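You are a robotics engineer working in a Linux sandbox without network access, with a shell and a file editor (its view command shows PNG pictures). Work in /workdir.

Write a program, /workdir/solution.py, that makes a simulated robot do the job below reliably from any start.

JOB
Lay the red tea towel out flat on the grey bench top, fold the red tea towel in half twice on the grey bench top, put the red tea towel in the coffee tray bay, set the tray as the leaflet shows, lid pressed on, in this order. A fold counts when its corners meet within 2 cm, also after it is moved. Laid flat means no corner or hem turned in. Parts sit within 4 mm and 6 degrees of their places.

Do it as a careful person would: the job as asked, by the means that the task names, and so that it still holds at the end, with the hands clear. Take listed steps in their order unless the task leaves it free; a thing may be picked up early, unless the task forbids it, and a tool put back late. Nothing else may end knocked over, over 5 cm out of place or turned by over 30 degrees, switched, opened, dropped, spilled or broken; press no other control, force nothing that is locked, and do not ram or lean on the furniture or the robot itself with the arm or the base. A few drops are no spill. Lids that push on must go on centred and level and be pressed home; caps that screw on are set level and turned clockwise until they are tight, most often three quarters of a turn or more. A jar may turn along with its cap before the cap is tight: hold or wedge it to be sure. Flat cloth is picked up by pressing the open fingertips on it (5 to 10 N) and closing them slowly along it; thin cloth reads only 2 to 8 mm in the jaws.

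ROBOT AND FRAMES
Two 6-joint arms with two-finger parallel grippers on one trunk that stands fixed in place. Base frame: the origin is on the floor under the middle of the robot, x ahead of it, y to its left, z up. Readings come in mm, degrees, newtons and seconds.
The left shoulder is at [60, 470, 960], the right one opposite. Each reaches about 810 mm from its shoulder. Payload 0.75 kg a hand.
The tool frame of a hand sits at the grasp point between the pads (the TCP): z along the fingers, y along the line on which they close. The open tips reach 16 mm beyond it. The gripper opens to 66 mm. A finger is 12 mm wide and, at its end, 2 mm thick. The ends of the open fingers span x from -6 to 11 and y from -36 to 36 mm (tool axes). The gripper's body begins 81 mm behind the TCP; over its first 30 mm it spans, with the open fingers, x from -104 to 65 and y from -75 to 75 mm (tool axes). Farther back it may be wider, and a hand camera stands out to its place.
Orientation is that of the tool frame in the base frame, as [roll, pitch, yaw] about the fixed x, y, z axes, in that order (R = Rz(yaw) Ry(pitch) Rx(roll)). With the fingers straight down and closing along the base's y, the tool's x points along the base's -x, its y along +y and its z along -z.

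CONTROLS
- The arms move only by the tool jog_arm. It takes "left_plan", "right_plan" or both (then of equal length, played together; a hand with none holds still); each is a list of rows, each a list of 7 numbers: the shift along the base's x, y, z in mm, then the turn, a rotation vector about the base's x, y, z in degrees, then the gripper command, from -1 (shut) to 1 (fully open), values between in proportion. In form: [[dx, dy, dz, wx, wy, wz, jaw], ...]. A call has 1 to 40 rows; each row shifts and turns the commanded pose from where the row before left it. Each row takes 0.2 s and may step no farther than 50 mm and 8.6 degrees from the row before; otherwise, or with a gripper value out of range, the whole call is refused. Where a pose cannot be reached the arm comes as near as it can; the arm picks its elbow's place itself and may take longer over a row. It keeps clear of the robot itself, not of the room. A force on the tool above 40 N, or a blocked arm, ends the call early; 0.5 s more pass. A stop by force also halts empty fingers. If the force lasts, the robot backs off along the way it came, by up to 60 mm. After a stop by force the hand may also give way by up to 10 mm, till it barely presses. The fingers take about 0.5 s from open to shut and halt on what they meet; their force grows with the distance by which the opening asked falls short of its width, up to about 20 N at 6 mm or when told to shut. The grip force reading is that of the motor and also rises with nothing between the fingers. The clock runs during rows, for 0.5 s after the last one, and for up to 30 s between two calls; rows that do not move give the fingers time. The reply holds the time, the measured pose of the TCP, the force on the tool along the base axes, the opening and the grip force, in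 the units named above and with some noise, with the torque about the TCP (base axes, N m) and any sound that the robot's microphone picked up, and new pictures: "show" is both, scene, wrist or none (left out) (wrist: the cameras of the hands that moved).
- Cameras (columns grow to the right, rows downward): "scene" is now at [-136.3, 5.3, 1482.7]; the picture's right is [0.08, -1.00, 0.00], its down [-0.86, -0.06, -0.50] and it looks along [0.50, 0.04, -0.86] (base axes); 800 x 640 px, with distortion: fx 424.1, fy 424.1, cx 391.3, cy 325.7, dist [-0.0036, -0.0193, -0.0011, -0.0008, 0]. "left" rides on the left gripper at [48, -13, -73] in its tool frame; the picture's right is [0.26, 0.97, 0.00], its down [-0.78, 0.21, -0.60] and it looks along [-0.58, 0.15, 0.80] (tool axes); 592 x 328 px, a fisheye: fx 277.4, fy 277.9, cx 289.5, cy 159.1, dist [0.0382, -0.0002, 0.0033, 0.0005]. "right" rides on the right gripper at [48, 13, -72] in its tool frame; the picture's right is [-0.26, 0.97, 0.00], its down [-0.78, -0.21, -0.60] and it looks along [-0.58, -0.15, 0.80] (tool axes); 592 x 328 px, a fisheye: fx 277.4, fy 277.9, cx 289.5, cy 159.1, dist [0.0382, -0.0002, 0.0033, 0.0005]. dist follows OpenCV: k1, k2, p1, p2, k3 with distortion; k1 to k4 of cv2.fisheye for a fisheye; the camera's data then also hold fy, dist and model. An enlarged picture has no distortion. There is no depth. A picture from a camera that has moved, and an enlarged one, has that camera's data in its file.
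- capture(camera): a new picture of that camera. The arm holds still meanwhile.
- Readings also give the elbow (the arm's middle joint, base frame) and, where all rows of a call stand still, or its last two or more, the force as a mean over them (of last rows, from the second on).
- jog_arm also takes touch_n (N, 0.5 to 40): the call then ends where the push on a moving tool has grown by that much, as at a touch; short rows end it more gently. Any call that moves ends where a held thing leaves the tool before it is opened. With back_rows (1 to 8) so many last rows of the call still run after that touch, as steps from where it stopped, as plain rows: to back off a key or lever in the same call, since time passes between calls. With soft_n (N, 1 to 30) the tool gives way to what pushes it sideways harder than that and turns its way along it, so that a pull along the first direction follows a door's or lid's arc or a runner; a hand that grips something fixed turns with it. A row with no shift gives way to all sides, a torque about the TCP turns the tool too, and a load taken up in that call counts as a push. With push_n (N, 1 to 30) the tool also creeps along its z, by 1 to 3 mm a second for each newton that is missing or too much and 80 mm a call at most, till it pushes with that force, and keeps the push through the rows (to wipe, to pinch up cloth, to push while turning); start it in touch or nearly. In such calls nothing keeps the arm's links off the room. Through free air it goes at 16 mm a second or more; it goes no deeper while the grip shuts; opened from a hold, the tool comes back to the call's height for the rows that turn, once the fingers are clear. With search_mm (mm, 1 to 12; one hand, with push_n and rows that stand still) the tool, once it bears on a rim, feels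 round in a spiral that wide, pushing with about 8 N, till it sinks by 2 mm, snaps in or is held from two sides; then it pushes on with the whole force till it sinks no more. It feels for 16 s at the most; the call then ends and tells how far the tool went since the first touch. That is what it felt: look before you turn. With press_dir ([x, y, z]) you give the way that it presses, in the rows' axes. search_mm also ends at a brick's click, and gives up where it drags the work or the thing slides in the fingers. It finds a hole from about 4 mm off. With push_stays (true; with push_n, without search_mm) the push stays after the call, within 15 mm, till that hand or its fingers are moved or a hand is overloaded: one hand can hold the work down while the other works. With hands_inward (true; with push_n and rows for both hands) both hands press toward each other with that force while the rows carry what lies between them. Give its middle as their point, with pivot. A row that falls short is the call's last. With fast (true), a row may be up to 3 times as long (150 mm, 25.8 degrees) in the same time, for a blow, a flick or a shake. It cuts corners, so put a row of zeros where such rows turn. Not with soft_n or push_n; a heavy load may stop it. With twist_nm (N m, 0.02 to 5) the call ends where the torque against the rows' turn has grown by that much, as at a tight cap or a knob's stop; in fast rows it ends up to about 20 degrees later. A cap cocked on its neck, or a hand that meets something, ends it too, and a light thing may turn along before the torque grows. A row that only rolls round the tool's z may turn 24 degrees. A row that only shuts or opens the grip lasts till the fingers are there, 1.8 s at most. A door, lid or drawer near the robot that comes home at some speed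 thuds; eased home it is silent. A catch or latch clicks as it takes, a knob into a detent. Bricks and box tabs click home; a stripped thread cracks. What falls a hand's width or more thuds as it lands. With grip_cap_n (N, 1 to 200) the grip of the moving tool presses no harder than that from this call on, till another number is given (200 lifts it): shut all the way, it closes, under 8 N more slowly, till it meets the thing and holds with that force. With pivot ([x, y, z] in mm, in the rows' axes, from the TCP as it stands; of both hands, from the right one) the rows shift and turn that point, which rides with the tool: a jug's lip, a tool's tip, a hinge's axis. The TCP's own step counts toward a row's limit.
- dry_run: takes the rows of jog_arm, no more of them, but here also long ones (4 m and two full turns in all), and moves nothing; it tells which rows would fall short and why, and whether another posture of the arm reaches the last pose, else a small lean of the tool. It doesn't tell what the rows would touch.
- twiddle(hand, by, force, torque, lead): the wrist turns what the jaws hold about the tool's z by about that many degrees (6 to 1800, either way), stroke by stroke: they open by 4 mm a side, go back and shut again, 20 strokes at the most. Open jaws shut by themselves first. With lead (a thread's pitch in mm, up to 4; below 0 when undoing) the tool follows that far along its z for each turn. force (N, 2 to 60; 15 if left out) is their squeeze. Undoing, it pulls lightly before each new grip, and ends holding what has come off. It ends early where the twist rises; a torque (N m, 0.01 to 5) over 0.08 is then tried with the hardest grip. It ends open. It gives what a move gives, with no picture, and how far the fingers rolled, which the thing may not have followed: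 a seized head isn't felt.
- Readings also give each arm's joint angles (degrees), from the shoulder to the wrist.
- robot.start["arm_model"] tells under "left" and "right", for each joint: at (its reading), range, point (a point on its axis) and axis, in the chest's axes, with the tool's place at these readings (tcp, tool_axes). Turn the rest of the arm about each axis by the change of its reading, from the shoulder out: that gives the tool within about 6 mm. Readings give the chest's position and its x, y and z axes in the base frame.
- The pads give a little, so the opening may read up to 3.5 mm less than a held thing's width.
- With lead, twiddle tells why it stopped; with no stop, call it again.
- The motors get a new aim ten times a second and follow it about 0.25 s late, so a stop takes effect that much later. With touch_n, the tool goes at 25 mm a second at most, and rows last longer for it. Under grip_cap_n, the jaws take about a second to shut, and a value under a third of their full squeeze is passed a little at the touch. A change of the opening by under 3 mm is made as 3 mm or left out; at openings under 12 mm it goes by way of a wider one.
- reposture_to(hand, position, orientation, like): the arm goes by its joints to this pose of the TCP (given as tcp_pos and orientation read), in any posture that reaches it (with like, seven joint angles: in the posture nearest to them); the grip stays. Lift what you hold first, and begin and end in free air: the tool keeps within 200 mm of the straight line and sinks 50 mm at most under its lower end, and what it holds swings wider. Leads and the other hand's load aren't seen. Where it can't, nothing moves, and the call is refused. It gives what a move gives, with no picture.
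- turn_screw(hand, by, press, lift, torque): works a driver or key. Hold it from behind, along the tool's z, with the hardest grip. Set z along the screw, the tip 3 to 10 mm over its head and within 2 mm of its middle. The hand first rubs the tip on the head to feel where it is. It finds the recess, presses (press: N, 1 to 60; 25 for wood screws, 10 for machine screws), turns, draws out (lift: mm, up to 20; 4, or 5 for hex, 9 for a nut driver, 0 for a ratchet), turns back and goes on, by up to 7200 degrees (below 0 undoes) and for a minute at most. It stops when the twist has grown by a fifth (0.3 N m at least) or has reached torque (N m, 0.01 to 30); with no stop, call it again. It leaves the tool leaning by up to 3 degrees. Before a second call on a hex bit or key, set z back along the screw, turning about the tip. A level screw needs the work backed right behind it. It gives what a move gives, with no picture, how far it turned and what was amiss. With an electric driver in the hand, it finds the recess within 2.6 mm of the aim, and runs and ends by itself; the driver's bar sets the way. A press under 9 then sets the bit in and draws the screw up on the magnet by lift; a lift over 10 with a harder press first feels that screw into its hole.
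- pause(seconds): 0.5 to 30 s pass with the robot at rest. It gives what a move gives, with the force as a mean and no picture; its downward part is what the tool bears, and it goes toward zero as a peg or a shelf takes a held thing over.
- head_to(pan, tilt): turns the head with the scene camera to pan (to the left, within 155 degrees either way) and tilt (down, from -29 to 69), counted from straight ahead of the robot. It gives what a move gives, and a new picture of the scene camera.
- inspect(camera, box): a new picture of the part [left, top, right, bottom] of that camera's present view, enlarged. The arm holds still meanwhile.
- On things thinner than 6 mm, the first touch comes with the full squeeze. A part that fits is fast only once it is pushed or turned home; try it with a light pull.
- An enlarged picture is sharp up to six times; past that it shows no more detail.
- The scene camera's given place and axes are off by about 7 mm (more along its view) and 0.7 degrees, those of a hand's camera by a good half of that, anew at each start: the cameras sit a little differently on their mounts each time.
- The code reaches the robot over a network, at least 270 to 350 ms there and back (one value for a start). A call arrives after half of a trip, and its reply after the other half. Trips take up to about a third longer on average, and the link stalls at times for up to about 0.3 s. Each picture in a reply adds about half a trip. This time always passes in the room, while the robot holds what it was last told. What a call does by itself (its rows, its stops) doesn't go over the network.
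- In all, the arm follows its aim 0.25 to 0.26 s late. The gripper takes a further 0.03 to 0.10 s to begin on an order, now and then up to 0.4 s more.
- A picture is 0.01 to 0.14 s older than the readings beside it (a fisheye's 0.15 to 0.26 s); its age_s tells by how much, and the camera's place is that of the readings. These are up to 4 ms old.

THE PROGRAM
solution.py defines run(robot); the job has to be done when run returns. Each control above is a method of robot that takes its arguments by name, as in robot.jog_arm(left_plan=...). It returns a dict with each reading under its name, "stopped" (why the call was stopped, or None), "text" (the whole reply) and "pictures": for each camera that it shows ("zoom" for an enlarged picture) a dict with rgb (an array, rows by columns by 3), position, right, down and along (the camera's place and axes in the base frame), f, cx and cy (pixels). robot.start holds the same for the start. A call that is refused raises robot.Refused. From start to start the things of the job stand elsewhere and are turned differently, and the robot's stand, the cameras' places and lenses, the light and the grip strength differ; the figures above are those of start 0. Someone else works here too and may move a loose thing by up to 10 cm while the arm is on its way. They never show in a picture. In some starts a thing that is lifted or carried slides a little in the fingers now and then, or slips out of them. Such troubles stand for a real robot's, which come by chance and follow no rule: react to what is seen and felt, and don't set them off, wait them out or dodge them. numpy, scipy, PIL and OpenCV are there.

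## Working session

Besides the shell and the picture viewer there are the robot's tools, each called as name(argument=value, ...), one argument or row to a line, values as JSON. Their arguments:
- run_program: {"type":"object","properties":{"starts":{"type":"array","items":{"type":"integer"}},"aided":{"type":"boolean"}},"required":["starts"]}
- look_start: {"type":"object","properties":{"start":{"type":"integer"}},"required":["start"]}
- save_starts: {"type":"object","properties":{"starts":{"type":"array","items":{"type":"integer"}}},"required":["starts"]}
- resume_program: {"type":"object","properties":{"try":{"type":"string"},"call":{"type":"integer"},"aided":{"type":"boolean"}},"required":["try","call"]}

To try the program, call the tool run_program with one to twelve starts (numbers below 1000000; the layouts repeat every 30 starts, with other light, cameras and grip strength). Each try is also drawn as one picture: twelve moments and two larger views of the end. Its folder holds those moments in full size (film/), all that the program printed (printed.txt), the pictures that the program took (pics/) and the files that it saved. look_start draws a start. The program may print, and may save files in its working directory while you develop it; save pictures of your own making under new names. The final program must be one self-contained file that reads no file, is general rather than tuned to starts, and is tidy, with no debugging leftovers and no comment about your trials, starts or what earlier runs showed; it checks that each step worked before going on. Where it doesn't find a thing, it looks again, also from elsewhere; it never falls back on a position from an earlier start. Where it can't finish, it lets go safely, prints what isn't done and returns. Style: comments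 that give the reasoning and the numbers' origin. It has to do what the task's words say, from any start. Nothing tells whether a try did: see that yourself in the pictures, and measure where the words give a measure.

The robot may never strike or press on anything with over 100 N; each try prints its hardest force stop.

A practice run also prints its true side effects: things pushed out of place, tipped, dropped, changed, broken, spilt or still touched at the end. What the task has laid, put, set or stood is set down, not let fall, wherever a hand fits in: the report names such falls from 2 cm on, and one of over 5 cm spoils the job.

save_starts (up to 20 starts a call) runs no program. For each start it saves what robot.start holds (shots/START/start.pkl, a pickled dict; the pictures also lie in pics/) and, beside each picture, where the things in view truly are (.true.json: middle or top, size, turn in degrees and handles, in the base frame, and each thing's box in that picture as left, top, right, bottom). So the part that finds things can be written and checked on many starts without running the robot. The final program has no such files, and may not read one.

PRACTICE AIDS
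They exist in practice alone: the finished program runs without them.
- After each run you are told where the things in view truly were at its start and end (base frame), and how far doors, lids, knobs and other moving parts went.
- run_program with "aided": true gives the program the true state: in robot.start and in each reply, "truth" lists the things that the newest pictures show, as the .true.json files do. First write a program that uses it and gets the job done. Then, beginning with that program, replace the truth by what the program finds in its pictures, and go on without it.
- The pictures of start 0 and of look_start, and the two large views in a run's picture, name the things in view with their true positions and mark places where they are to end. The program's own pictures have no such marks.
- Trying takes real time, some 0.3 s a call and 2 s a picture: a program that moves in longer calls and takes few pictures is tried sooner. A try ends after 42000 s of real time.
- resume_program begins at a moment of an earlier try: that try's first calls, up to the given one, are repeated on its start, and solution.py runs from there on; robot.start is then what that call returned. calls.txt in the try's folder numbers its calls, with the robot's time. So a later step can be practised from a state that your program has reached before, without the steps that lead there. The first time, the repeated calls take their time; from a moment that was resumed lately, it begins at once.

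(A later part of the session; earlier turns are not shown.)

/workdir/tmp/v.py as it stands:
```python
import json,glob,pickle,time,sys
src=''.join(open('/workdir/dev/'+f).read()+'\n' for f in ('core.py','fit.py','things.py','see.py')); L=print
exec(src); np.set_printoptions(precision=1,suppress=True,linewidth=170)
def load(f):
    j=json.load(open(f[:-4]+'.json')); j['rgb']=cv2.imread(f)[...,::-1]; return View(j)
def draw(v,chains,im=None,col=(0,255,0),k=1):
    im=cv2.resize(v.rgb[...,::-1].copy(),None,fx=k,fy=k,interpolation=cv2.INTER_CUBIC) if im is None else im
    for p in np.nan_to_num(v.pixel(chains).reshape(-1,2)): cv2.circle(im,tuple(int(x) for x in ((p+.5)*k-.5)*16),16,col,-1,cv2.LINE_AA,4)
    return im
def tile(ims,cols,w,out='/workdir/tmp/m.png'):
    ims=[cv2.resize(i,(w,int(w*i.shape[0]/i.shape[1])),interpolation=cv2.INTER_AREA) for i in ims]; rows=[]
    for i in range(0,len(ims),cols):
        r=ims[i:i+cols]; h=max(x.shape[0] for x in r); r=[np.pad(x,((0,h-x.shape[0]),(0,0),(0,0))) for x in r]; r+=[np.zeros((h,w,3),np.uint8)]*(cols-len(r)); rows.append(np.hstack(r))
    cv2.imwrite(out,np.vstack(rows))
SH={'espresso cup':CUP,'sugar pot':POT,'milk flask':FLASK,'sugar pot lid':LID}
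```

```bash
cd /workdir; cat dev/see.py dev/spread.py
```

```text
# ---------------------------------------------------------------------------
# Seeing the towel
# ---------------------------------------------------------------------------

# The towel's size when it lies flat, measured in the head's picture.
LENGTH, WIDTH = 392.0, 295.0


class Undone(Exception):
    """A step did not come out as it should."""


def red(view):
    """Red cloth: green and blue both far under red and close to each other, unlike wood."""
    r, g, b = np.moveaxis(cv2.GaussianBlur(view.rgb, (0, 0), 0.8).astype(np.float32) + 4, -1, 0)
    mask = (r - g > 0.17 * r) & (np.abs(g - b) < 0.33 * (r - g)) & (r > 35)
    return cv2.morphologyEx(mask.astype(np.uint8), cv2.MORPH_OPEN, np.ones((3, 3), np.uint8))


def votes(view):
    """1 on cloth, -1 on bare bench, 0 where the dark fingers hide which it is."""
    cloth, light = red(view), view.rgb.max(2)
    bare = (light > 0.4 * np.percentile(light, 90)) & (cloth == 0)
    return cloth.astype(np.float32) - cv2.erode(bare.astype(np.uint8), np.ones((3, 3), np.uint8))


def sample(view, image, points):
    uv = view.pixel(points).astype(np.float32)
    return cv2.remap(image, uv[..., 0], uv[..., 1], cv2.INTER_LINEAR)


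def grid(origin, u, v, rows, columns):
    """Points a millimetre apart, so many to either side of an origin along two directions."""
    a, b = np.mgrid[-rows:rows + 1, -columns:columns + 1]
    return origin + a[..., None] * u + b[..., None] * v


def outlines(mask, least=150):
    """Outlines of the patches of a mask, the largest first."""
    found = cv2.findContours(mask, cv2.RETR_EXTERNAL, cv2.CHAIN_APPROX_NONE)[0]
    return [c[:, 0].astype(float) for c in sorted(found, key=cv2.contourArea, reverse=True)
            if cv2.contourArea(c) >= least]


def meet(origins, rays):
    """The point nearest to some rays, and by how much the farthest of them misses it."""
    across = [np.eye(3) - np.outer(d, d) for d in rays]
    point = np.linalg.solve(sum(across), sum(A @ o for A, o in zip(across, origins)))
    return point, max(np.linalg.norm(A @ (point - o)) for A, o in zip(across, origins))


def hanging_outline(view, plumb):
    """The outline of the hanging towel, on the upright plane through `plumb` that faces the camera."""
    facing = unit(flat(plumb - view.position))
    for outline in outlines(red(view)):
        d = view.ray(outline)
        points = view.position + d * ((plumb - view.position) @ facing / np.maximum(d @ facing, 0.05))[:, None]
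        if np.hypot(*(points - plumb)[:, :2].T).min() < 90:
            return points
    raise Undone("the hanging towel is not in sight")


def lowest(points):
    return points[points[:, 2] < points[:, 2].min() + 1].mean(0)


class Corner:
    """A vertex of the towel's outline with the directions of the two edges that leave it."""

    def __init__(self, ring, i):
        self.tip, self.legs, middles = ring[i], [], []
        for way in (1, -1):
            leg = ring[(i + way * np.arange(5, 28)) % len(ring)]
            along = np.linalg.svd(leg - leg.mean(0))[2][0]
            self.legs.append(along * np.sign(along @ (leg[-1] - leg[0])))
            middles.append(leg.mean(0))
        self.angle = float(np.degrees(np.arccos(np.clip(self.legs[0] @ self.legs[1], -1, 1))))
        self.point = meet(middles, self.legs)[0] if 40 < self.angle < 140 else self.tip
        self.blunt = dist(self.point, self.tip)


class Spread:
    """The towel as it lies on the bench: its outline, a point every 2 mm, and the corners of that."""

    def __init__(self, view):
        self.view = view
        patches = [view.on_level(outline, BENCH + 2) for outline in outlines(red(view))]
        patches = [p for p in patches if (abs(np.median(p, 0)[:2] - (480, 100)) < (330, 700)).all()]
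        if not patches:
            raise Undone("the towel is not in sight on the bench")
        outline = ndimage.gaussian_filter1d(patches[0], 1.5, axis=0, mode="wrap")
        run = np.concatenate([[0], np.cumsum(np.linalg.norm(np.diff(outline, axis=0), axis=1))])
        ring = np.column_stack([np.interp(np.arange(0, run[-1], 2), run, outline[:, k]) for k in range(3)])
        area = cv2.contourArea(ring[:, :2].astype(np.float32), oriented=True)
        self.ring, self.area = ring if area > 0 else ring[::-1], abs(area)
        back, on = self.ring - np.roll(self.ring, 12, 0), np.roll(self.ring, -12, 0) - self.ring
        bend = np.degrees(np.arctan2(np.cross(back, on)[:, 2], (back * on).sum(1)))
        sharpest = (bend == ndimage.maximum_filter1d(bend, 25, mode="wrap")) & (bend > 35)
        self.corners = [Corner(self.ring, i) for i in np.flatnonzero(sharpest)]

    def depth(self, point):
        """How far a point lies inside the outline."""
        return cv2.pointPolygonTest(self.ring[:, :2].astype(np.float32), (float(point[0]), float(point[1])), True)

    def quad(self, ahead=0):
        """The corners near left, near right, far left and far right, looking along a heading."""
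        if len(self.corners) < 4:
            raise Undone("the towel does not show four corners")
        return [max(self.corners, key=lambda c: c.point @ toward(ahead + off)) for off in (135, -135, 45, -45)]


class Hem:
    """Where to pinch a hem: `along` mm from its corner, the inner finger `depth` mm onto the cloth."""

    def __init__(self, corner, leg, other_leg, along=22, depth=24):
        self.corner, self.leg, self.other_leg = flat(corner), unit(flat(leg)), unit(flat(other_leg))
        self.inward = np.cross(UP, self.leg) * np.sign(np.cross(UP, self.leg) @ self.other_leg)
        self.along, self.depth = along, depth
        self.shift = np.zeros(3)    # from where the head saw it to where the hand does

    width = property(lambda self: self.depth + 13)
    spot = property(lambda self: self.corner + self.along * self.leg + (self.depth - self.width / 2) * self.inward)
    grasp = property(lambda self: self.corner + self.along * self.leg + self.depth * self.inward)

    def align(self, view, reach, level=lambda p: BENCH + 2):
        """Move the corner to where a picture shows it; `level` gives the bench's height in that camera's frame."""
        wedge = grid(self.corner, self.leg, self.other_leg, 80, 80)
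        off = grid(np.zeros(2), vec(1, 0), vec(0, 1), 80, 80)
        seen = sample(view, votes(view), wedge + np.multiply.outer(level(wedge), UP))
        gain = seen[::-1, ::-1].cumsum(0).cumsum(1)[::-1, ::-1] - 0.1 * (off * off).sum(-1)
        best = np.unravel_index(np.argmax(np.where(abs(off).max(-1) <= reach, gain, -np.inf)), gain.shape)
        shift = wedge[best] - self.corner
        self.corner, self.shift = wedge[best], self.shift + shift
        return shift

    def to_crease(self, view):
        """How far inward from the corner the cloth ends, as it shows against the bench."""
        band = grid(self.corner + 40 * self.leg + 200 * self.inward + (BENCH + 2) * UP, self.inward, self.leg, 100, 15)
        return 100 + int(np.argmax(sample(view, votes(view), band).sum(1).cumsum()))


class Patch(Hem):
    """Where to pinch with both fingers on the cloth, which needs no aim."""

    def __init__(self, spot, closing):
        super().__init__(spot - 17 * closing, np.cross(UP, closing), closing, 0, 47)

    def align(self, view, reach, level=None):
        return np.zeros(3)


def creases(view, points):
    """How plainly an edge runs along the rows of a grid of points, 0 to 1. A hem shows as a thin line even on cloth."""
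    strip = sample(view, np.log(view.rgb.astype(np.float32) + 10), points)
    step = np.linalg.norm(ndimage.gaussian_filter(strip, (2.5, 1, 0), order=(0, 1, 0)), axis=2)
    return np.clip((step / np.median(step) - 2) / 3, 0, 1)


def hem_shows(view, start, way, length):
    """How much of a hem can be followed from a corner, 0 to 1."""
    seen = creases(view, grid(start + length / 2 * way, way, np.cross(UP, way), length // 2, 50))[::4]
    best = -0.3 * abs(np.arange(-50, 51.0))
    for row in seen:
        best = row + np.maximum(best, ndimage.maximum_filter1d(best, 3) - 0.15)
    return best.max() / len(seen)


def find_end(view, guess, ahead, width, reach=70):
    """The middle of a free end of the cloth and the heading in which it points, found by its three edges."""
    seen, half = votes(view), int(width / 2)
    a, b = np.mgrid[-55:56, -half - 10:half + 11]
    outside = np.maximum(a, abs(b) - width / 2)
    template = np.where(abs(outside) < 10, -np.sign(outside), 0).astype(np.float32)

    def match(ahead):
        u, v = toward(ahead), toward(ahead + 90)
        plan = sample(view, seen, grid(at_height(guess, BENCH + 2), u, v, 55 + reach, half + 10 + reach))
        _, score, _, (j, i) = cv2.minMaxLoc(cv2.matchTemplate(plan, template, cv2.TM_CCORR))
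        return score / abs(template).sum(), flat(guess) + (i - reach) * u + (j - reach) * v, ahead
    score, end, ahead = max(map(match, ahead + np.arange(-24, 25)), key=lambda found: found[0]); L('   end %.2f'%score,end[:2],'%.0f'%ahead,'guess off',(end-guess)[:2])
    if score < 0.3:
        raise Undone("the towel's far end does not lie flat")
    return end, ahead


class Piece:
    """The folded towel as the head sees it: the least rectangle round it, lengthwise along about a heading."""

    def __init__(self, spread, ahead):
        def extent(ahead):
            return np.percentile(spread.ring @ about_z(ahead)[:, :2], (3, 97), axis=0)
        self.spread = spread
        self.ahead = min(ahead + np.arange(-40, 40, 0.5), key=lambda ahead: np.ptp(extent(ahead), axis=0).prod())
        self.u, self.v = toward(self.ahead), toward(self.ahead + 90)
        self.length, self.width = np.ptp(extent(self.ahead), axis=0)
        self.middle = extent(self.ahead).mean(0) @ (self.u, self.v); L('   piece',self.middle[:2],'%.0f  %.0f x %.0f fill %.3f'%(self.ahead,self.length,self.width,spread.area/self.length/self.width))
# ---------------------------------------------------------------------------
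# The work place
# ---------------------------------------------------------------------------

class Site:
    """The tray, the leaflet, and the patch of bench where the towel is worked.

    Both hands reach the bench only where the tray stands, so the tray goes to the left for that time."""

    def __init__(self, bot):
        self.bot = bot
        park(bot, bot.left, bot.right)
        bot.call("head_to", pan=-5, tilt=50)
        edges = Edges(bot.scene)
        tray, merit = search(edges, TRAY_EDGES, lattice(range(330, 560, 8), range(-250, 150, 8), range(-8, 9, 4)), [5, 5, 2])
        self.home = self.tray = calibrate_scene(bot, tray)
        bot.call("head_to", pan=8, tilt=47)
        self.leaflet, merit = search(Edges(bot.scene), LEAFLET_EDGES, self.home * (1, 1, 0)
                                     + lattice(range(130, 330, 8), range(-220, 60, 8), range(-12, 13, 3)), [5, 5, 2])
        x, y, _ = self.home
        self.edge = x - 150 - self.bench_beyond(vec(x - 150, y + 100, BENCH), -AHEAD)
        self.aside = y + np.clip(self.bench_beyond(vec(x + 170, y + 300, BENCH), toward(90)) + 120, 400, 545)
        # The near hem lies where the hands clear the platform, and the far one keeps off the leaflet's foot.
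        self.near = max(self.edge + 25, min(290, self.leaflet[0] - 50 - WIDTH))
        self.middle = float(np.clip(0, y + 35, self.aside - 185 - LENGTH / 2 - 30))
        L('site',self.home,self.leaflet,'%.2f edge %.0f aside %.0f near %.0f middle %.0f'%(merit,self.edge,self.aside-y,self.near,self.middle))

    def bench_beyond(self, start, way):
        """How far the pale bench top shows from a point on it in a direction."""
        view = self.bot.scene
        band = grid(start + 300 * way, way, np.cross(UP, way), 300, 60)
        light = np.percentile(sample(view, view.rgb.min(2).astype(np.float32), band), 80, axis=1)
        return float(np.count_nonzero(light > 0.62 * np.percentile(light[:200], 90)))

    def towel(self):
        """The towel as the head sees it: first anywhere on the bench, then enlarged."""
        self.bot.call("capture", camera="scene")
        ring = Spread(self.bot.scene).ring
        pixels = self.bot.scene.pixel(ring)
        return Spread(self.bot.zoom((ring.min(0) + ring.max(0)) / 2, (np.ptp(pixels, axis=0) * (1, 1.25)).max() + 60))

    def pull_tray(self, arm, wall, y):
        """Draw the tray along by the left (1) or the right (-1) wall until its middle is at y. Pushed, it would slew."""
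        start = at_height(placed(vec(0, 182.5 * wall, 0), self.tray), 757)
        end = vec(self.home[0], y + 182.5 * wall, 759)
        def pose(tips):
            R = upright(arm, tips, toward(90), [0], 180)
            return tips - R @ TIPS, R
        arm.move(*travel(arm, *pose(start + 45 * UP)), width=56, step=45)
        arm.settle(*pose(start + 25 * UP), within=3, tries=2)
        arm.go(*pose(start), step=12)
        arm.grip(0); w=arm.width
        if arm.width > 3:
            arm.move(*[pose(tips) for tips in np.linspace(start, end, 7)[1:]], step=20)
            self.tray = vec(self.home[0], arm.tips[1] - 182.5 * wall, 0)
        arm.grip(24)
        arm.go(arm.p + 45 * UP, step=15); L(_n[0],'  tray w',w,self.tray)

    def see_tray(self):
        self.bot.call("head_to", pan=8 + 25 * (self.tray[1] > 200), tilt=47)
        self.tray, m = find_tray(self.bot, self.tray); L('   tray seen',self.tray,'%.2f'%m)

    is_clear = property(lambda self: self.tray[1] > self.aside - 35)

    def clear(self):
        """Take the tray aside."""
        for _ in range(4):
            if self.is_clear:
                return
            self.pull_tray(self.bot.left, 1, self.aside)
            park(self.bot, self.bot.left)
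            self.see_tray()
            self.bot.call("head_to", pan=8, tilt=47)
        raise Undone("the tray would not slide aside")


# ---------------------------------------------------------------------------
# Laying the towel out
# ---------------------------------------------------------------------------

def pick_up(bot, site):
    """Pinch the towel wherever it lies. Returns the hand that holds it."""
    for attempt in range(6):
        heap = site.towel()
        spots = heap.ring.mean(0) + RANDOM.normal(0, 25 + 10 * attempt, (30, 3)) * (1, 1, 0)
        spot = max(spots, key=lambda p: min(heap.depth(p), 45) - 0.2 * dist(p, (400, p[1])))
        arm = bot.left if spot[1] > -40 else bot.right
        try:
            pinch(bot, {arm: Patch(spot, toward(arm.bearing(spot) + 90 + (0, 35, -35)[attempt % 3]))}, thick=2, tries=1)
            return arm
        except Undone:
            arm.grip(FULL_WIDTH)
            park(bot, arm)
    raise Undone("the towel could not be picked up")


def take_diagonal(bot, site, holder):
    """Get two opposite corners into the hands. What hangs lowest is a corner, and from there the opposite one."""
    holder.go(*reaching(holder, at_height(holder.tips, max(holder.tips[2], 1020)), holder.R), step=25)
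    p = vec(380, np.clip(holder.p[1], -60, 280), 1350)
    holder.swing(p, holder.radial(p, 10), step=30)
    keep(holder)
    for _ in range(6):
        taker = bot.right if holder is bot.left else bot.left
        if holder is bot.right:
            site.clear()
        taker.swing(*wait_pose(taker), step=45, width=FULL_WIDTH)
        for twist, deeper in ((0, -4), (22, 6), (-20, -14), (10, 0)):
            length = catch(bot, taker, holder, twist, deeper)
            if length:
                break
        else:
            break
        if length > LENGTH - 5 and site.is_clear:
            return
        hand_over(bot, holder, taker)
        holder = taker
    raise Undone("two opposite corners could not be caught")


def lay_triangle(bot, site):
    """Stretch the diagonal and lay it down, both halves trailing."""
    arms = bot.left, bot.right
    x, y = max(site.near, 290), max(site.middle, site.home[1] + 75)
    ways = {arm: vec(350, y + 130 * arm.side, 1200) for arm in arms}
    bot.move({arm: arm.arc(p, arm.radial(p, 25, -125 * arm.side)) for arm, p in ways.items()}, step=25)
    pair = Pair(bot, 455, {arm: down(-90 * arm.side) for arm in arms})
    bot.move({arm: arm.arc(*pair.pose(arm, vec(x + 30, y + 160 * arm.side, 1085), 0, 25)) for arm in arms}, step=25)
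    pair.go((vec(x + 30, y, 1085), 0, 25), step=12); bot.zoom(vec(x+30,y,980),400)
    pair.go(*[(vec(x + dx, y, BENCH + z), 0, 25) for dx, z in ((-20, 250), (20, 200), (115, 115), (235, 35))], step=20)
    pair.span = 425     # let go under tension, the cloth would spring back in a heap
    pair.go((vec(x + 255, y, BENCH + 28), 0, 25), step=10)


def let_go(bot, arm):
    arm.grip(40)
    arm.move((arm.p + vec(0, 30 * arm.side, 10), None), (arm.p + vec(0, 30 * arm.side, 80), None))
    park(bot, arm)


def take_long_hem(bot, site):
    """Each tip of the triangle shares a long hem with the farther hand. The other hand takes the uppermost tip."""
    triangle, choices = site.towel(), []; pt(bot,'triangle')
    for tip in triangle.corners:
        keeper, arm = sorted((bot.left, bot.right), key=lambda arm: -dist(arm.tips, tip.point))
        legs = sorted(tip.legs, key=lambda leg: -leg @ (keeper.tips - tip.point))
        if 60 < tip.angle < 120 and tip.point[0] < keeper.tips[0] - 110 and 0.72 < dist(keeper.tips, tip.point) / LENGTH < 1.05:
            choices.append((hem_shows(triangle.view, tip.point, legs[0], 230), keeper, arm, Hem(tip.point, *legs, depth=26))); L('   tip',tip.point[:2],'ang %.0f blunt %.0f d %.0f shows %.2f'%(tip.angle,tip.blunt,dist(keeper.tips,tip.point),choices[-1][0]))
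    shows, keeper, arm, hem = max(choices, key=lambda choice: choice[0], default=(0, None, None, None))
    if shows < 0.7:
        raise Undone("no tip of the triangle lies free")
    let_go(bot, arm)
    pinch(bot, {arm: hem})
    return Pair(bot, LENGTH - hem.along - 10, {either: down(90 * arm.side) for either in (arm, keeper)})


def lay_sheet(bot, site, pair):
    """Hang the towel from its long hem and draw it down onto the bench, away from the robot.

    The way starts shallow, which bends the bottom hem back before it bears weight and could tuck under."""
    hang, span = WIDTH - 24, pair.span
    def at(x, z, lean=15):
        return vec(site.near + x, site.middle, BENCH + z), 0, lean
    pair.span = span - 25
    pair.go(at(60, hang + 70), step=25)
    pair.span = span
    pair.go(at(-20, hang + 50), step=15); bot.zoom(vec(site.near-20,site.middle,920),400)
    pair.go(at(-63, hang + 30), at(-63, hang + 14), step=12)
    bot.call("pause", seconds=1)
    pair.go(at(40, hang - 32), at(hang - 22, 30, 10), at(hang - 4, 20, 10), step=15); bot.zoom(vec(430,site.middle,740),300)
    comb_out(bot, pair.arms, AHEAD, 36)
    park(bot, *pair.arms)


def flaws(sheet):
    """By how many mm the outline falls short of a flat towel's, at its worst corner or side."""
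    a, b, c, d = corners = sheet.quad()
    sides = [LENGTH - dist(a.point, b.point), LENGTH - dist(c.point, d.point), WIDTH - dist(a.point, c.point), WIDTH - dist(b.point, d.point)]
    L('   sides short',np.array(sides),'blunt',np.array([k.blunt for k in corners]),'ang',np.array([k.angle for k in corners]).round(),'area %.3f'%(sheet.area/LENGTH/WIDTH),len(sheet.corners))
    return max(*sides, *[1.5 * k.blunt for k in corners], 200 * (1 - sheet.area / LENGTH / WIDTH))


def take_near_hem(bot, sheet):
    """Pinch the near long hem at both of its corners."""
    a, b, _, _ = sheet.quad()
    if dist(a.point, b.point) < LENGTH - 60 or abs(heading(a.point - b.point) - 90) > 25:
        raise Undone("the near hem does not lie free")
    hems = {arm: Hem(c.point, *sorted(c.legs, key=lambda leg: leg[0]), along=22 + max(0, c.blunt - 5))
            for arm, c in ((bot.left, a), (bot.right, b))}
    pinch(bot, hems)
    return Pair(bot, LENGTH - 2 - sum(hem.along for hem in hems.values()), {arm: down(90 * arm.side) for arm in hems}), hems


def one_hand(bot):
    """After a mishap: free all hands but one that still holds the towel, and return that one."""
    holder = max((arm for arm in (bot.left, bot.right) if holding(arm)), key=lambda arm: RANDOM.random(), default=None)
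    for arm in (bot.left, bot.right):
        if arm is not holder:
            let_go(bot, arm)
    return holder


def lay_flat(bot, site, holder=None):
    """Laying by the near hem turns the towel over, so what was creased in the fingers then hangs free."""
    take_diagonal(bot, site, holder or pick_up(bot, site)); L(_n[0],'DIAGONAL',bot.now['clock'])
    lay_triangle(bot, site); L(_n[0],'TRIANGLE')
    pair = take_long_hem(bot, site); L(_n[0],'LONG HEM')
    for _ in range(4):
        lay_sheet(bot, site, pair)
        sheet = site.towel(); pt(bot,'SHEET')
        if flaws(sheet) < 11:
            return sheet
        pair, _ = take_near_hem(bot, sheet); L(_n[0],'NEAR HEM')
    raise Undone("the towel does not lie flat")
```

```bash
cd /workdir; cat dev/core.py; cat dev/dbg.py dev/wrap.py
```

```text
import copy

import cv2
import numpy as np
from scipy import ndimage
from scipy.optimize import least_squares, linear_sum_assignment
from scipy.spatial import cKDTree
from scipy.spatial.transform import Rotation

# ---------------------------------------------------------------------------
# Geometry (mm, degrees, base frame)
# ---------------------------------------------------------------------------

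UP = np.array([0.0, 0.0, 1.0])


def vec(*a):
    return np.array(a, float)


def unit(v):
    v = np.asarray(v, float)
    return v / (np.linalg.norm(v) + 1e-12)


def flat(v):
    return vec(v[0], v[1], 0)


def at_height(p, z):
    return vec(p[0], p[1], z)


def dist(a, b):
    """Distance as seen from above."""
    return float(np.hypot(a[0] - b[0], a[1] - b[1]))


def heading(v):
    return float(np.degrees(np.arctan2(v[1], v[0])))


def toward(deg):
    return vec(np.cos(np.radians(deg)), np.sin(np.radians(deg)), 0)


def wrap(deg):
    return (deg + 180) % 360 - 180


def turn(axis, deg):
    return Rotation.from_rotvec(unit(axis) * deg, degrees=True).as_matrix()


def about_y(deg):
    return turn([0, 1, 0], deg)


def about_z(deg):
    return turn(UP, deg)


def rotation_vector(R):
    return Rotation.from_matrix(R).as_rotvec(degrees=True)


def between(R0, R1, t):
    return Rotation.from_rotvec(rotation_vector(R1 @ R0.T) * t, degrees=True).as_matrix() @ R0


def down(camera_side):
    """Fingers straight down, the hand camera (tool x) toward the given heading."""
    return about_z(camera_side + 180) @ about_y(180)


def leaning(R, way, deg):
    """R with the fingertips swung toward the horizontal direction `way`."""
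    return turn(np.cross(flat(way), UP), deg) @ R


# ---------------------------------------------------------------------------
# Cameras
# ---------------------------------------------------------------------------

class View:
    """One picture with the geometry of the camera that took it."""

    def __init__(self, pic):
        self.rgb = np.ascontiguousarray(pic["rgb"])
        self.position = np.array(pic["position"], float)
        self.axes = np.column_stack([pic["right"], pic["down"], pic["along"]]).astype(float)
        self.f = vec(pic["f"], pic.get("fy", pic["f"]))
        self.centre = vec(pic["cx"], pic["cy"])
        self.k = np.array(pic.get("dist", np.zeros(5)), float)
        self.fisheye = pic.get("model") == "fisheye"

    def corrected(self, error):
        """The same picture from a camera shifted (mm) and turned (degrees) about its own axes."""
        view = copy.copy(self)
        view.position = self.position + self.axes @ error[:3]
        view.axes = self.axes @ Rotation.from_rotvec(error[3:], degrees=True).as_matrix()
        return view

    def _bend(self, xy):
        x, y = xy[..., 0], xy[..., 1]
        k1, k2, p1, p2, k3 = self.k
        r2 = x * x + y * y
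        s = 1 + r2 * (k1 + r2 * (k2 + r2 * k3))
        return np.stack([x * s + 2 * p1 * x * y + p2 * (r2 + 2 * x * x),
                         y * s + p1 * (r2 + 2 * y * y) + 2 * p2 * x * y], -1)

    def _spread(self, t):
        return 1 + sum(k * t ** (2 * i + 2) for i, k in enumerate(self.k))

    def pixel(self, points):
        d = (np.asarray(points, float) - self.position) @ self.axes
        if self.fisheye:
            r = np.hypot(d[..., 0], d[..., 1]) + 1e-9
            t = np.arctan2(r, d[..., 2])
            xy = d[..., :2] * (t * self._spread(t) / r)[..., None]
        else:
            xy = self._bend(d[..., :2] / np.maximum(d[..., 2:], 1e-3))
        return self.centre + self.f * xy

    def ray(self, uv):
        seen = (np.asarray(uv, float) - self.centre) / self.f
        if self.fisheye:
            r = np.linalg.norm(seen, axis=-1, keepdims=True) + 1e-9
            t = r
            for _ in range(6):
                t = r / self._spread(t)
            d = np.concatenate([seen / r * np.sin(t), np.cos(t)], -1)
        else:
            xy = seen
            for _ in range(6):
                xy = xy + seen - self._bend(xy)
            d = np.concatenate([xy, np.ones_like(xy[..., :1])], -1)
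            d /= np.linalg.norm(d, axis=-1, keepdims=True)
        return d @ self.axes.T

    def on_level(self, uv, z):
        d = self.ray(uv)
        return self.position + d * ((z - self.position[2]) / np.minimum(d[..., 2], -1e-3))[..., None]


# ---------------------------------------------------------------------------
# Arms
# ---------------------------------------------------------------------------

# Link lengths and the upper arm's crank, as robot.start["arm_model"] gives them.
UPPER_ARM, FOREARM, HAND, CRANK = 305.9, 300.0, 200.0, 11.31
TIP = 16.0          # the fingertips reach this far beyond the TCP
TIPS = vec(4, 0, TIP)
# Outline of a finger's end as its camera sees it (tool axes, y from the jaw's face), measured in a hand picture.
FINGER = np.array([[13.2, 8.5, -4], [9, 1, TIP], [9, 0.3, TIP], [-1, 0.3, TIP], [-5.4, 0.3, -9]])
FULL_WIDTH = 66.0
# Half the play that friction leaves between aim and reading in waist, shoulder and elbow.
PLAY = vec(0.25, 0.58, 0.48)
# The joints' stiffness in N mm per degree, which matches how the force grows when the hand presses.
STIFFNESS = vec(750, 4600, 4000, 175, 650, 175)


class Arm:
    """One arm. Every move is planned from the measured pose, with the joints' play taken up."""

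    def __init__(self, bot, name):
        self.bot, self.name = bot, name
        self.side = 1 if name == "left" else -1
        self.shoulder = vec(60, 470 * self.side, 960)
        self.slack = np.zeros(3)    # the side of its play on which each joint rests, -1 to 1
        self.strain = np.zeros(6)   # how far each joint's command lies beyond it while the hand bears on something
        self.jaw = 1.0 if self.width > 30 else -1.0
        self.camera_error = np.zeros(6)

    p = property(lambda self: np.array(self.bot.now[self.name + "_tcp_pos"], float))
    R = property(lambda self: Rotation.from_euler("xyz", self.bot.now[self.name + "_orientation"], degrees=True).as_matrix())
    tips = property(lambda self: self.p + self.R @ TIPS)
    width = property(lambda self: self.bot.now[self.name + "_gripper_width"])
    force = property(lambda self: np.array(self.bot.now[self.name + "_ft_force"], float))

    def bearing(self, p):
        return heading(flat(p) - self.shoulder)

    def radial(self, p, pitch, roll=0):
        """The tool in the arm's own plane: pitch 0 is level, 90 down; roll 0 has the camera below."""
        return about_z(self.bearing(p)) @ about_y(90 + pitch) @ about_z(roll)

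    def joints(self, p, R):
        """Waist, shoulder, elbow, forearm roll, wrist pitch and wrist roll for a pose."""
        w = p - HAND * R[:, 2] - self.shoulder
        d = min(np.linalg.norm(w), UPPER_ARM + FOREARM - 0.01)
        lift = np.degrees(np.arccos((UPPER_ARM ** 2 + d * d - FOREARM ** 2) / (2 * UPPER_ARM * d)))
        bend = np.degrees(np.arccos((d * d - UPPER_ARM ** 2 - FOREARM ** 2) / (2 * UPPER_ARM * FOREARM)))
        waist = heading(w)
        shoulder = np.degrees(np.arctan2(np.hypot(w[0], w[1]), w[2])) - lift - CRANK
        M = (about_z(waist) @ about_y(shoulder + bend + CRANK)).T @ R
        pitch, roll = np.degrees(np.arccos(np.clip(M[2, 2], -1, 1))), heading(M[:, 2])
        N = (about_z(roll) @ about_y(pitch)).T @ M
        return vec(waist, shoulder, bend + CRANK, roll, pitch, heading(N[:, 0]))

    def pose(self, q):
        waist = about_z(q[0])
        fore = waist @ about_y(q[1] + q[2])
        R = fore @ about_z(q[3]) @ about_y(q[4]) @ about_z(q[5])
        upper = waist @ about_y(q[1] + CRANK)
        return self.shoulder + UPPER_ARM * upper[:, 2] + FOREARM * fore[:, 2] + HAND * R[:, 2], R

    def reaches(self, p, R):
        """True with a few degrees in hand at the shoulder (70), elbow and wrist (126, 175) limits."""
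        q = self.joints(p, R)
        return q[1] < 66 and q[2] > 28 and abs(q[3]) < 168 and 8 < q[4] < 121 and abs(q[5]) < 168

    def _aim(self, p, R):
        """The command that brings the arm to rest at a pose, given its sag and its play."""
        q = self.joints(p, R) + self.strain
        q[:3] += vec(0, -0.0022 * dist(p, self.shoulder), -0.5) + PLAY * self.slack
        return self.pose(q)

    def aims(self, way):
        """Commands for the present pose and for each (p, R) of a way."""
        p0, R0 = self.p, self.R
        out = [self._aim(p0, R0)]
        self.strain = np.zeros(6)
        for p, R in way:
            p, R = np.asarray(p, float), R0 if R is None else R
            t = 1 - min(1.0, 15 / (np.linalg.norm(p - p0) + 1e-6))
            change = (self.joints(p, R) - self.joints(p0 + (p - p0) * t, between(R0, R, t)))[:3]
            self.slack = np.where(np.abs(change) > 0.09, np.sign(change), self.slack)
            out.append(self._aim(p, R))
            p0, R0 = p, R
        return out

    def arc(self, p, R, n=8, start=None):
        """Waypoints along which all joints turn evenly, so that the wrist never flips."""
        q0, q1 = self.joints(*(start or (self.p, self.R))), self.joints(p, R)
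        return [self.pose(q0 + (q1 - q0) * t) for t in np.linspace(0, 1, n + 1)[1:]]

    def move(self, *way, **how):
        return self.bot.move({self: way}, **how)

    def go(self, p, R=None, **how):
        return self.move((p, R), **how)

    def bear(self, p, R, **how):
        """Aim at a pose below a surface: the soft arm then presses with 0.5 to 1.3 N for each mm."""
        reply = self.go(p, R, **how)
        if not reply["stopped"]:
            self.strain = self.joints(p, R) - self.joints(self.p, self.R)
        return reply

    def load(self, force):
        """Press with the fingertips by so much more. Each joint takes up just its share, so they do not skid."""
        q = self.joints(self.p, self.R)
        levers = np.array([(p + R @ TIPS - self.tips) / np.radians(0.1) for p, R in map(self.pose, q + 0.1 * np.eye(6))])
        p0, R0 = self.pose(q + self.strain)
        self.strain = self.strain + levers @ force / STIFFNESS
        p1, R1 = self.pose(q + self.strain)
        if self.rows([[*(p1 - p0) / 3, *rotation_vector(R1 @ R0.T) / 3, self.jaw]] * 3 + still(self, 3))["stopped"]:
            self.strain = np.zeros(6)
        return self.strain.any()

    def settle(self, p, R, within=1.5, tries=4, **how):
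        """Go to a pose and correct until the reading agrees with it."""
        for _ in range(tries):
            self.go(p, R, **how)
            if np.linalg.norm(self.p - p) < within:
                break

    def rows(self, rows, **options):
        return self.bot.rows({self: rows}, **options)

    def grip(self, width, **options):
        return self.rows([[0, 0, 0, 0, 0, 0, jaw_for(width)]], **options)

    def swing(self, p, R, **how):
        return self.move(*self.arc(p, R), **how)

    def look(self):
        return View(self.bot.call("capture", camera=self.name)["pictures"][self.name]).corrected(self.camera_error)

    def calibrate(self):
        """Find the open fingertips in the hand's picture and put its camera right by them.

        The fingers are dark, so this needs something lighter behind them; it tells whether that was so."""
        view = View(self.bot.call("capture", camera=self.name)["pictures"][self.name])
        light = np.log(cv2.GaussianBlur(view.rgb.max(2).astype(np.float32), (0, 0), 0.7) + 10)
        points, seen, search = [], [], 26
        for side in (-1, 1):
            outline = self.p + ((FINGER + [0, self.width / 2, 0]) * [1, side, 1]) @ self.R.T
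            uv = view.pixel(outline)
            left, top = origin = np.floor(uv.min(0)).astype(int) - 5
            columns, rows = np.ceil(uv.max(0)).astype(int) + 6 - origin
            edge = np.zeros((rows, columns), np.float32)
            for a, b in zip(uv[:-1], uv[1:]):
                outward = 1.5 * side * unit([a[1] - b[1], b[0] - a[0]])
                for point in np.linspace(a, b, 2 * int(np.linalg.norm(b - a)) + 2):
                    for sign in (1, -1):
                        edge[tuple(np.round(point + sign * outward - origin).astype(int)[::-1])] += sign
            window = light[top - search:top + rows + search, left - search:left + columns + search]
            _, contrast, _, at = cv2.minMaxLoc(cv2.matchTemplate(window, edge / edge.clip(0).sum(), cv2.TM_CCORR))
            if contrast < 0.4:
                return False
            points.append(outline[2])
            seen.append(uv[2] + at - search)
        likely = vec(2.5, 2.5, 4, 0.35, 0.35, 0.35)     # the size of the mount's errors, as specified
        self.camera_error = least_squares(
            lambda e: np.concatenate([(view.corrected(e).pixel(points) - seen).ravel(), e / likely]), np.zeros(6)).x
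        return True


def still(arm, n):
    return [[0, 0, 0, 0, 0, 0, arm.jaw]] * n


def jaw_for(width):
    return float(np.clip(2 * width / FULL_WIDTH - 1, -1, 1))


class Bot:
    """The robot with its latest readings."""

    def __init__(self, robot):
        self.robot = robot
        self.now = dict(robot.start)
        self.scene = View(robot.start["pictures"]["scene"]) if "scene" in robot.start.get("pictures", {}) else None
        self.scene_error = np.zeros(6)
        self.left, self.right = Arm(self, "left"), Arm(self, "right")

    def call(self, control, **arguments):
        reply = getattr(self.robot, control)(**arguments)
        self.now.update(reply)
        if "scene" in reply.get("pictures", {}):
            self.scene = View(reply["pictures"]["scene"]).corrected(self.scene_error)
        return reply

    def rows(self, plans, **options):
        for arm, rows in plans.items():
            arm.jaw = rows[-1][6]
        return self.call("jog_arm", **{arm.name + "_plan": np.array(rows, float).tolist() for arm, rows in plans.items()},
                         **options)

    def move(self, ways, step=35, twist=7.5, width=None, **options):
        """Move one arm or both in step through their waypoints; `step` is mm per 0.2 s row."""
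        aims = {arm: arm.aims(way) for arm, way in ways.items()}
        plans = {arm: [] for arm in ways}
        for i in range(len(next(iter(ways.values())))):
            legs = {arm: np.concatenate([a[i + 1][0] - a[i][0], rotation_vector(a[i + 1][1] @ a[i][1].T)])
                    for arm, a in aims.items()}
            n = int(np.ceil(max(max(np.linalg.norm(leg[:3]) / step, np.linalg.norm(leg[3:]) / twist, 1)
                                for leg in legs.values())))
            for arm, leg in legs.items():
                if width is not None:
                    arm.jaw = jaw_for(width)
                plans[arm] += [(leg / n).tolist() + [arm.jaw]] * n
        for first in range(0, len(next(iter(plans.values()))), 40):
            reply = self.rows({arm: rows[first:first + 40] for arm, rows in plans.items()}, **options)
            if reply["stopped"]:
                break
        return reply

    def zoom(self, point, size):
        """An enlarged picture, `size` scene pixels wide, around a point."""
        rows, columns = self.scene.rgb.shape[:2]
        half = np.minimum(vec(size, 0.8 * size), vec(columns, rows)) / 2
        middle = np.clip(self.scene.pixel(point), half, vec(columns, rows) - half)
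        box = [int(a) for a in (*(middle - half), *(middle + half))]
        return View(self.call("inspect", camera="scene", box=box)["pictures"]["zoom"]).corrected(self.scene_error)


import pickle
np.set_printoptions(precision=1,suppress=True,linewidth=170)
_f=open('log.txt','w'); _n=[0]
def L(*a): print(*a,file=_f,flush=True)
_call=Bot.call
def _c(self,control,**k):
    r=_call(self,control,**k); _n[0]+=1
    if r.get('stopped'): L('   STOP',_n[0],r['stopped'][:100])
    for l in r['text'].split('\n'):
        if 'sound' in l or 'short' in l: L('   ',_n[0],l[:140])
    for a in ('left','right'):
        q=self.now[a+'_joint angles']; bad=q[5]<0 or abs(q[4])>170
        if bad!=_flip.get(a,False): L('   FLIP',_n[0],a,q); _flip[a]=bad
    return r
_flip={}; P={}
Bot.call=_c
def st(a,tag=''): L(_n[0],tag,a.bot.now['clock'],a.name[0],'p',a.p,'F',a.force,'w',a.width,a.bot.now[a.name+'_grasp_force'])
def towel(b):
    t=[x for x in b.now.get('truth',[]) if x['name']=='red tea towel']
    return t[0] if t else None
def pt(b,tag=''):
    t=towel(b); L(_n[0],tag,'t=%.0f'%b.now['clock'],t and ' '.join('%d,%d,%d'%(c[0],c[1],c[2]-740) for c in t['own_corners'])+' top %d open %.2f'%(t['top_z']-740,t['lies_open']))
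def corners(b): return np.array(towel(b)['own_corners'],float) if towel(b) else np.zeros((4,3))
def near(b,p):
    C=corners(b); return flat(C[np.argmin(np.hypot(*(C-p)[:,:2].T))])
def thing(b,n): return [x for x in b.now['truth'] if x['name']==n][0]
def look(b,tag,yc=-30):
    v=b.zoom(vec(430,yc,740),400); s=Spread(v); pt(b,tag)
    L('  area %.0f'%(s.area/1000),[(c.point[:2].astype(int).tolist(),int(c.angle),int(c.blunt)) for c in s.corners]); return s
_k=[0]
def dbg(im): _k[0]+=1; cv2.imwrite('dbg%03d.png'%_k[0],im)
def show(v,item,curves=None):
    im=v.rgb[...,::-1].copy()
    for c,col in ((curves,(255,0,255)),(item.shape.outline(item.pose[None],v.position),(0,255,0))):
        if c is not None:
            for p in v.pixel(c).reshape(-1,2):
                if abs(p).max()<2000: cv2.circle(im,tuple(int(x) for x in p*16),12,col,-1,cv2.LINE_AA,4)
    _k[0]+=1; cv2.imwrite('dbg%03d_%03d.jpg'%(_k[0],_n[0]),im)
def tr(b,item,goal):
    if 'truth' not in b.now: return
    T=[x for x in b.now['truth'] if x['name'] in('espresso cup','sugar pot','milk flask','sugar pot lid') and (x['name']=='sugar pot lid')==(item.kind=='lid')]; t=[x for x in b.now['truth'] if x['name']=='coffee tray']
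    if not T or not t: return
    c=(item.top+item.foot)/2; x=min(T,key=lambda x:dist(x['centre'],c)); rings=placed(RINGS,[*t[0]['centre'][:2],t[0]['yaw']+90]); ring=min(rings,key=lambda r:dist(r,goal.top))
    tt=vec(*x['centre'])-at_height(ring,(goal.top+goal.foot)[2]/2); L('      true',tt,x['foot_top_z'] if item.kind=='lid' and 'foot_top_z' in x else '','tilt',x['tilt'],'%.0f'%item.tilt,'ERR',c-(goal.top+goal.foot)/2-tt)
def drawn(v,curves):
    im=v.rgb[...,::-1].copy()
    for p in np.nan_to_num(v.pixel(curves).reshape(-1,2)):
        if abs(p).max()<2000: cv2.circle(im,tuple(int(x) for x in p*16),12,(255,0,255),-1,cv2.LINE_AA,4)
    return im
def pf(b,tag='',*_):
    if 'truth' not in b.now: return
    if not towel(b) or tag in('held','down'): b.call('capture',camera='scene')
    t=towel(b)
    if not t: return
    C=corners(b); D=np.linalg.norm(C[:,None]-C,axis=2); o=np.sort(D[np.triu_indices(4,1)])
    y=[x for x in b.now['truth'] if x['name']=='coffee tray bay']; K=np.array(t['corners'])[:,:2]
    L(_n[0],tag,'t=%.0f'%b.now['clock'],' '.join('%d,%d,%d'%(c[0],c[1],c[2]-740) for c in C),'top %d open %.2f'%(t['top_z']-740,t['lies_open']),'GAP',*(o[[0,1,5]].round() if o[5]<100 else o[:2].round()),*(['bay',K.min(0)-y[0]['top'][:2],K.max(0)-y[0]['top'][:2]] if y and tag[:3]=='BAY' else []))
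SITES={265.4:([440.4,52.2,.4],[659.6,-27.5,-.1],218,290,87,[422.7,589.3,-6.4],-4),361.8:([489.2,-104.4,-.5],[711,-187.1,-1.7],268,293,0,[482.7,426,-2.9],-4.7),
882.6:([413.8,-43.5,-.6],[632.9,-121.3,-2],236,290,0,[412.9,515,-.3],11.6),408.8:([460,7.6,.7],[699.3,-87.2,-.3],237,290,43,[451.4,569.9,-1.8],4.7),
247.8:([397.1,-154.1,.3],[623.6,-242.8,-1.2],222,284,-21,[425.7,380.8,5.8],2.2),266.9:([447.5,-96.9,-.2],[675.8,-194.1,-2.1],225,290,0,[448.7,450.3,-1.2],10)}
def resumed(b):
    b.call('head_to',pan=8,tilt=47); t=np.array(thing(b,'coffee tray')['centre'][:2])
    home,leaflet,edge,near,middle,tray,e=min(SITES.values(),key=lambda s:dist(s[5],t))
    s=Site.__new__(Site); s.bot=b; s.home,s.leaflet,s.tray=vec(*home),vec(*leaflet),vec(*tray); s.edge,s.near,s.middle,s.aside=edge,near,middle,home[1]+545
    b.scene_error[2]=e; return s
def crease(view,end,h,width,half):
    u=toward(h); M=sample(view,votes(view),grid(at_height(end-half*u,BENCH+2),u,toward(h+90),60,int(width/2))); n=M.shape[1]
    return np.array([half+60-int(np.argmin(M[:,k].sum(1).cumsum())) for k in (slice(n-45,n-15),slice(15,45))])
def held(a,hem):
    a.look()
    if not towel(a.bot): return
    C=corners(a.bot); C=C[np.linalg.norm(C-a.tips,axis=1)<70]; s=np.sign(a.R[:,1]@hem.inward)
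    L('     HOLD',a.name[0],'d%d'%hem.depth,'w %.1f f %.0f'%(a.width,a.bot.now[a.name+'_grasp_force']),*['(%.0f %.0f %.0f)'%tuple((c-a.tips)@a.R*(1,s,-1)) for c in C])
def uv(b,h,tag=''):
    if not towel(b): return
    C=corners(b); z=C[:,2]-740; C=(C-C[np.argmin(z+1e-3*np.arange(4))])@about_z(h); D=np.linalg.norm(C[:,None]-C,axis=2)
    L(_n[0],tag,'UV',*['(%.0f %.0f %.0f)'%(c[0],c[1],k) for c,k in zip(C,z)],'top %d MAX %.0f'%(towel(b)['top_z']-740,D.max()))
_run=run
def run(robot):
    try: _run(robot)
    except Exception:
        import traceback; L(traceback.format_exc()[-900:])
```

```bash
cd /workdir; cat dev/e6.py dev/e5.py dev/e2.py; tail -12 runs/104_start9/log.txt | cut -c1-200; ls runs/104_start9/pics | tail -8; cat tmp/crop.py
```

```text
def run(robot):
    P.update(PARAMS)
    bot=Bot(robot); site=resumed(bot); k=Piece(site.towel(),15); uv(bot,k.ahead,'before'); arm=bot.right
    def pose(a,z):
        tips=at_height(k.middle+a*k.u-(k.width/2-P['inset'])*k.v,z); return reaching(arm,tips,leaning(down(k.ahead-90),k.u,-15))
    a0=-k.length/2
    arm.move(*travel(arm,*pose(a0-20,BENCH+40)),width=0,step=45); arm.go(*pose(a0-20,BENCH+14),step=10); arm.rows(still(arm,8),**dict(PRESS,push_n=3)); z=arm.tips[2]; L('touch',z)
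    arm.go(*pose(a0-20,z+30),step=10); arm.settle(*pose(a0-15,z+P['h']),step=6)
    for a in np.linspace(a0+10,-a0+10,5):
        arm.go(*pose(a,z+P['h']),step=6); bot.zoom(at_height(k.middle,750),150); uv(bot,k.ahead,'z %.1f'%(arm.tips[2]-z))
    arm.go(arm.p+40*UP); park(bot,arm); k=Piece(site.towel(),15); uv(bot,k.ahead,'after')
def run(robot):
    P.update(PARAMS)
    bot=Bot(robot); site=resumed(bot)
    packet=second_fold(bot,site,Piece(site.towel(),38)); uv(bot,packet.ahead,'FOLD2')
def run(robot):
    b=Bot(robot); site=resumed(b)
    strip=first_fold(b,site,site.towel()); pf(b,'FOLD1')
    strip=slew(b,site,strip); pf(b,'SLEWED')
     HOLD l d32 w 2.5 f 14
     HOLD r d37 w 2.8 f 9 (11 5 18) (-2 5 23)
30 HELD 2
31 held t=436 698,135,1 395,-49,17 391,-43,30 698,134,3 top 41 open 0.47 GAP 2.0 15.0
   end 0.61 [491.1  73.3] 17 guess off [19.4 28.9]
   aim [-4.5 -2.4] [-18.2  -8.7]
   aim [0. 0.] [-1.9 -0.6]
   lean [-18.5 -28.4] [ 5.7 42.3]
43 low t=456 507,-1,1 459,-11,35 457,-8,44 508,-2,2 top 44 open 0.26 GAP 2.0 10.0 66.0
ahead 17
   piece [407.2  46.5] 18  207 x 151 fill 0.944
49 FOLD2 UV (0 0 1) (-11 6 12) (11 8 15) (0 -2 3) top 23 MAX 22
298_right.json
298_right.png
300_zoom.json
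300_zoom.png
306_scene.json
306_scene.png
307_zoom.json
307_zoom.png
# crop.py cols width half file:x,y,z ... -> tmp/m.png : crops round a world point (half = mm)
exec(open('/workdir/tmp/v.py').read())
ims=[]
for a in sys.argv[4:]:
    f,p=a.split(':'); v=load('/workdir/runs/'+f); p=vec(*map(float,p.split(','))); c=v.pixel(p); h=float(sys.argv[3])*v.f[0]/np.linalg.norm(p-v.position)
    k=int(sys.argv[2])/2/h; M=np.array([[k,0,(h-c[0])*k],[0,k,(.7*h-c[1])*k]])
    im=cv2.warpAffine(v.rgb[...,::-1].copy(),M,(int(sys.argv[2]),int(.7*int(sys.argv[2]))),flags=cv2.INTER_CUBIC); im=(255*(im/255.)**.7).astype(np.uint8); cv2.putText(im,f.split('/')[-1][:-4],(3,16),0,.55,(0,255,255),1); ims.append(im)
tile(ims,int(sys.argv[1]),int(sys.argv[2]))
```

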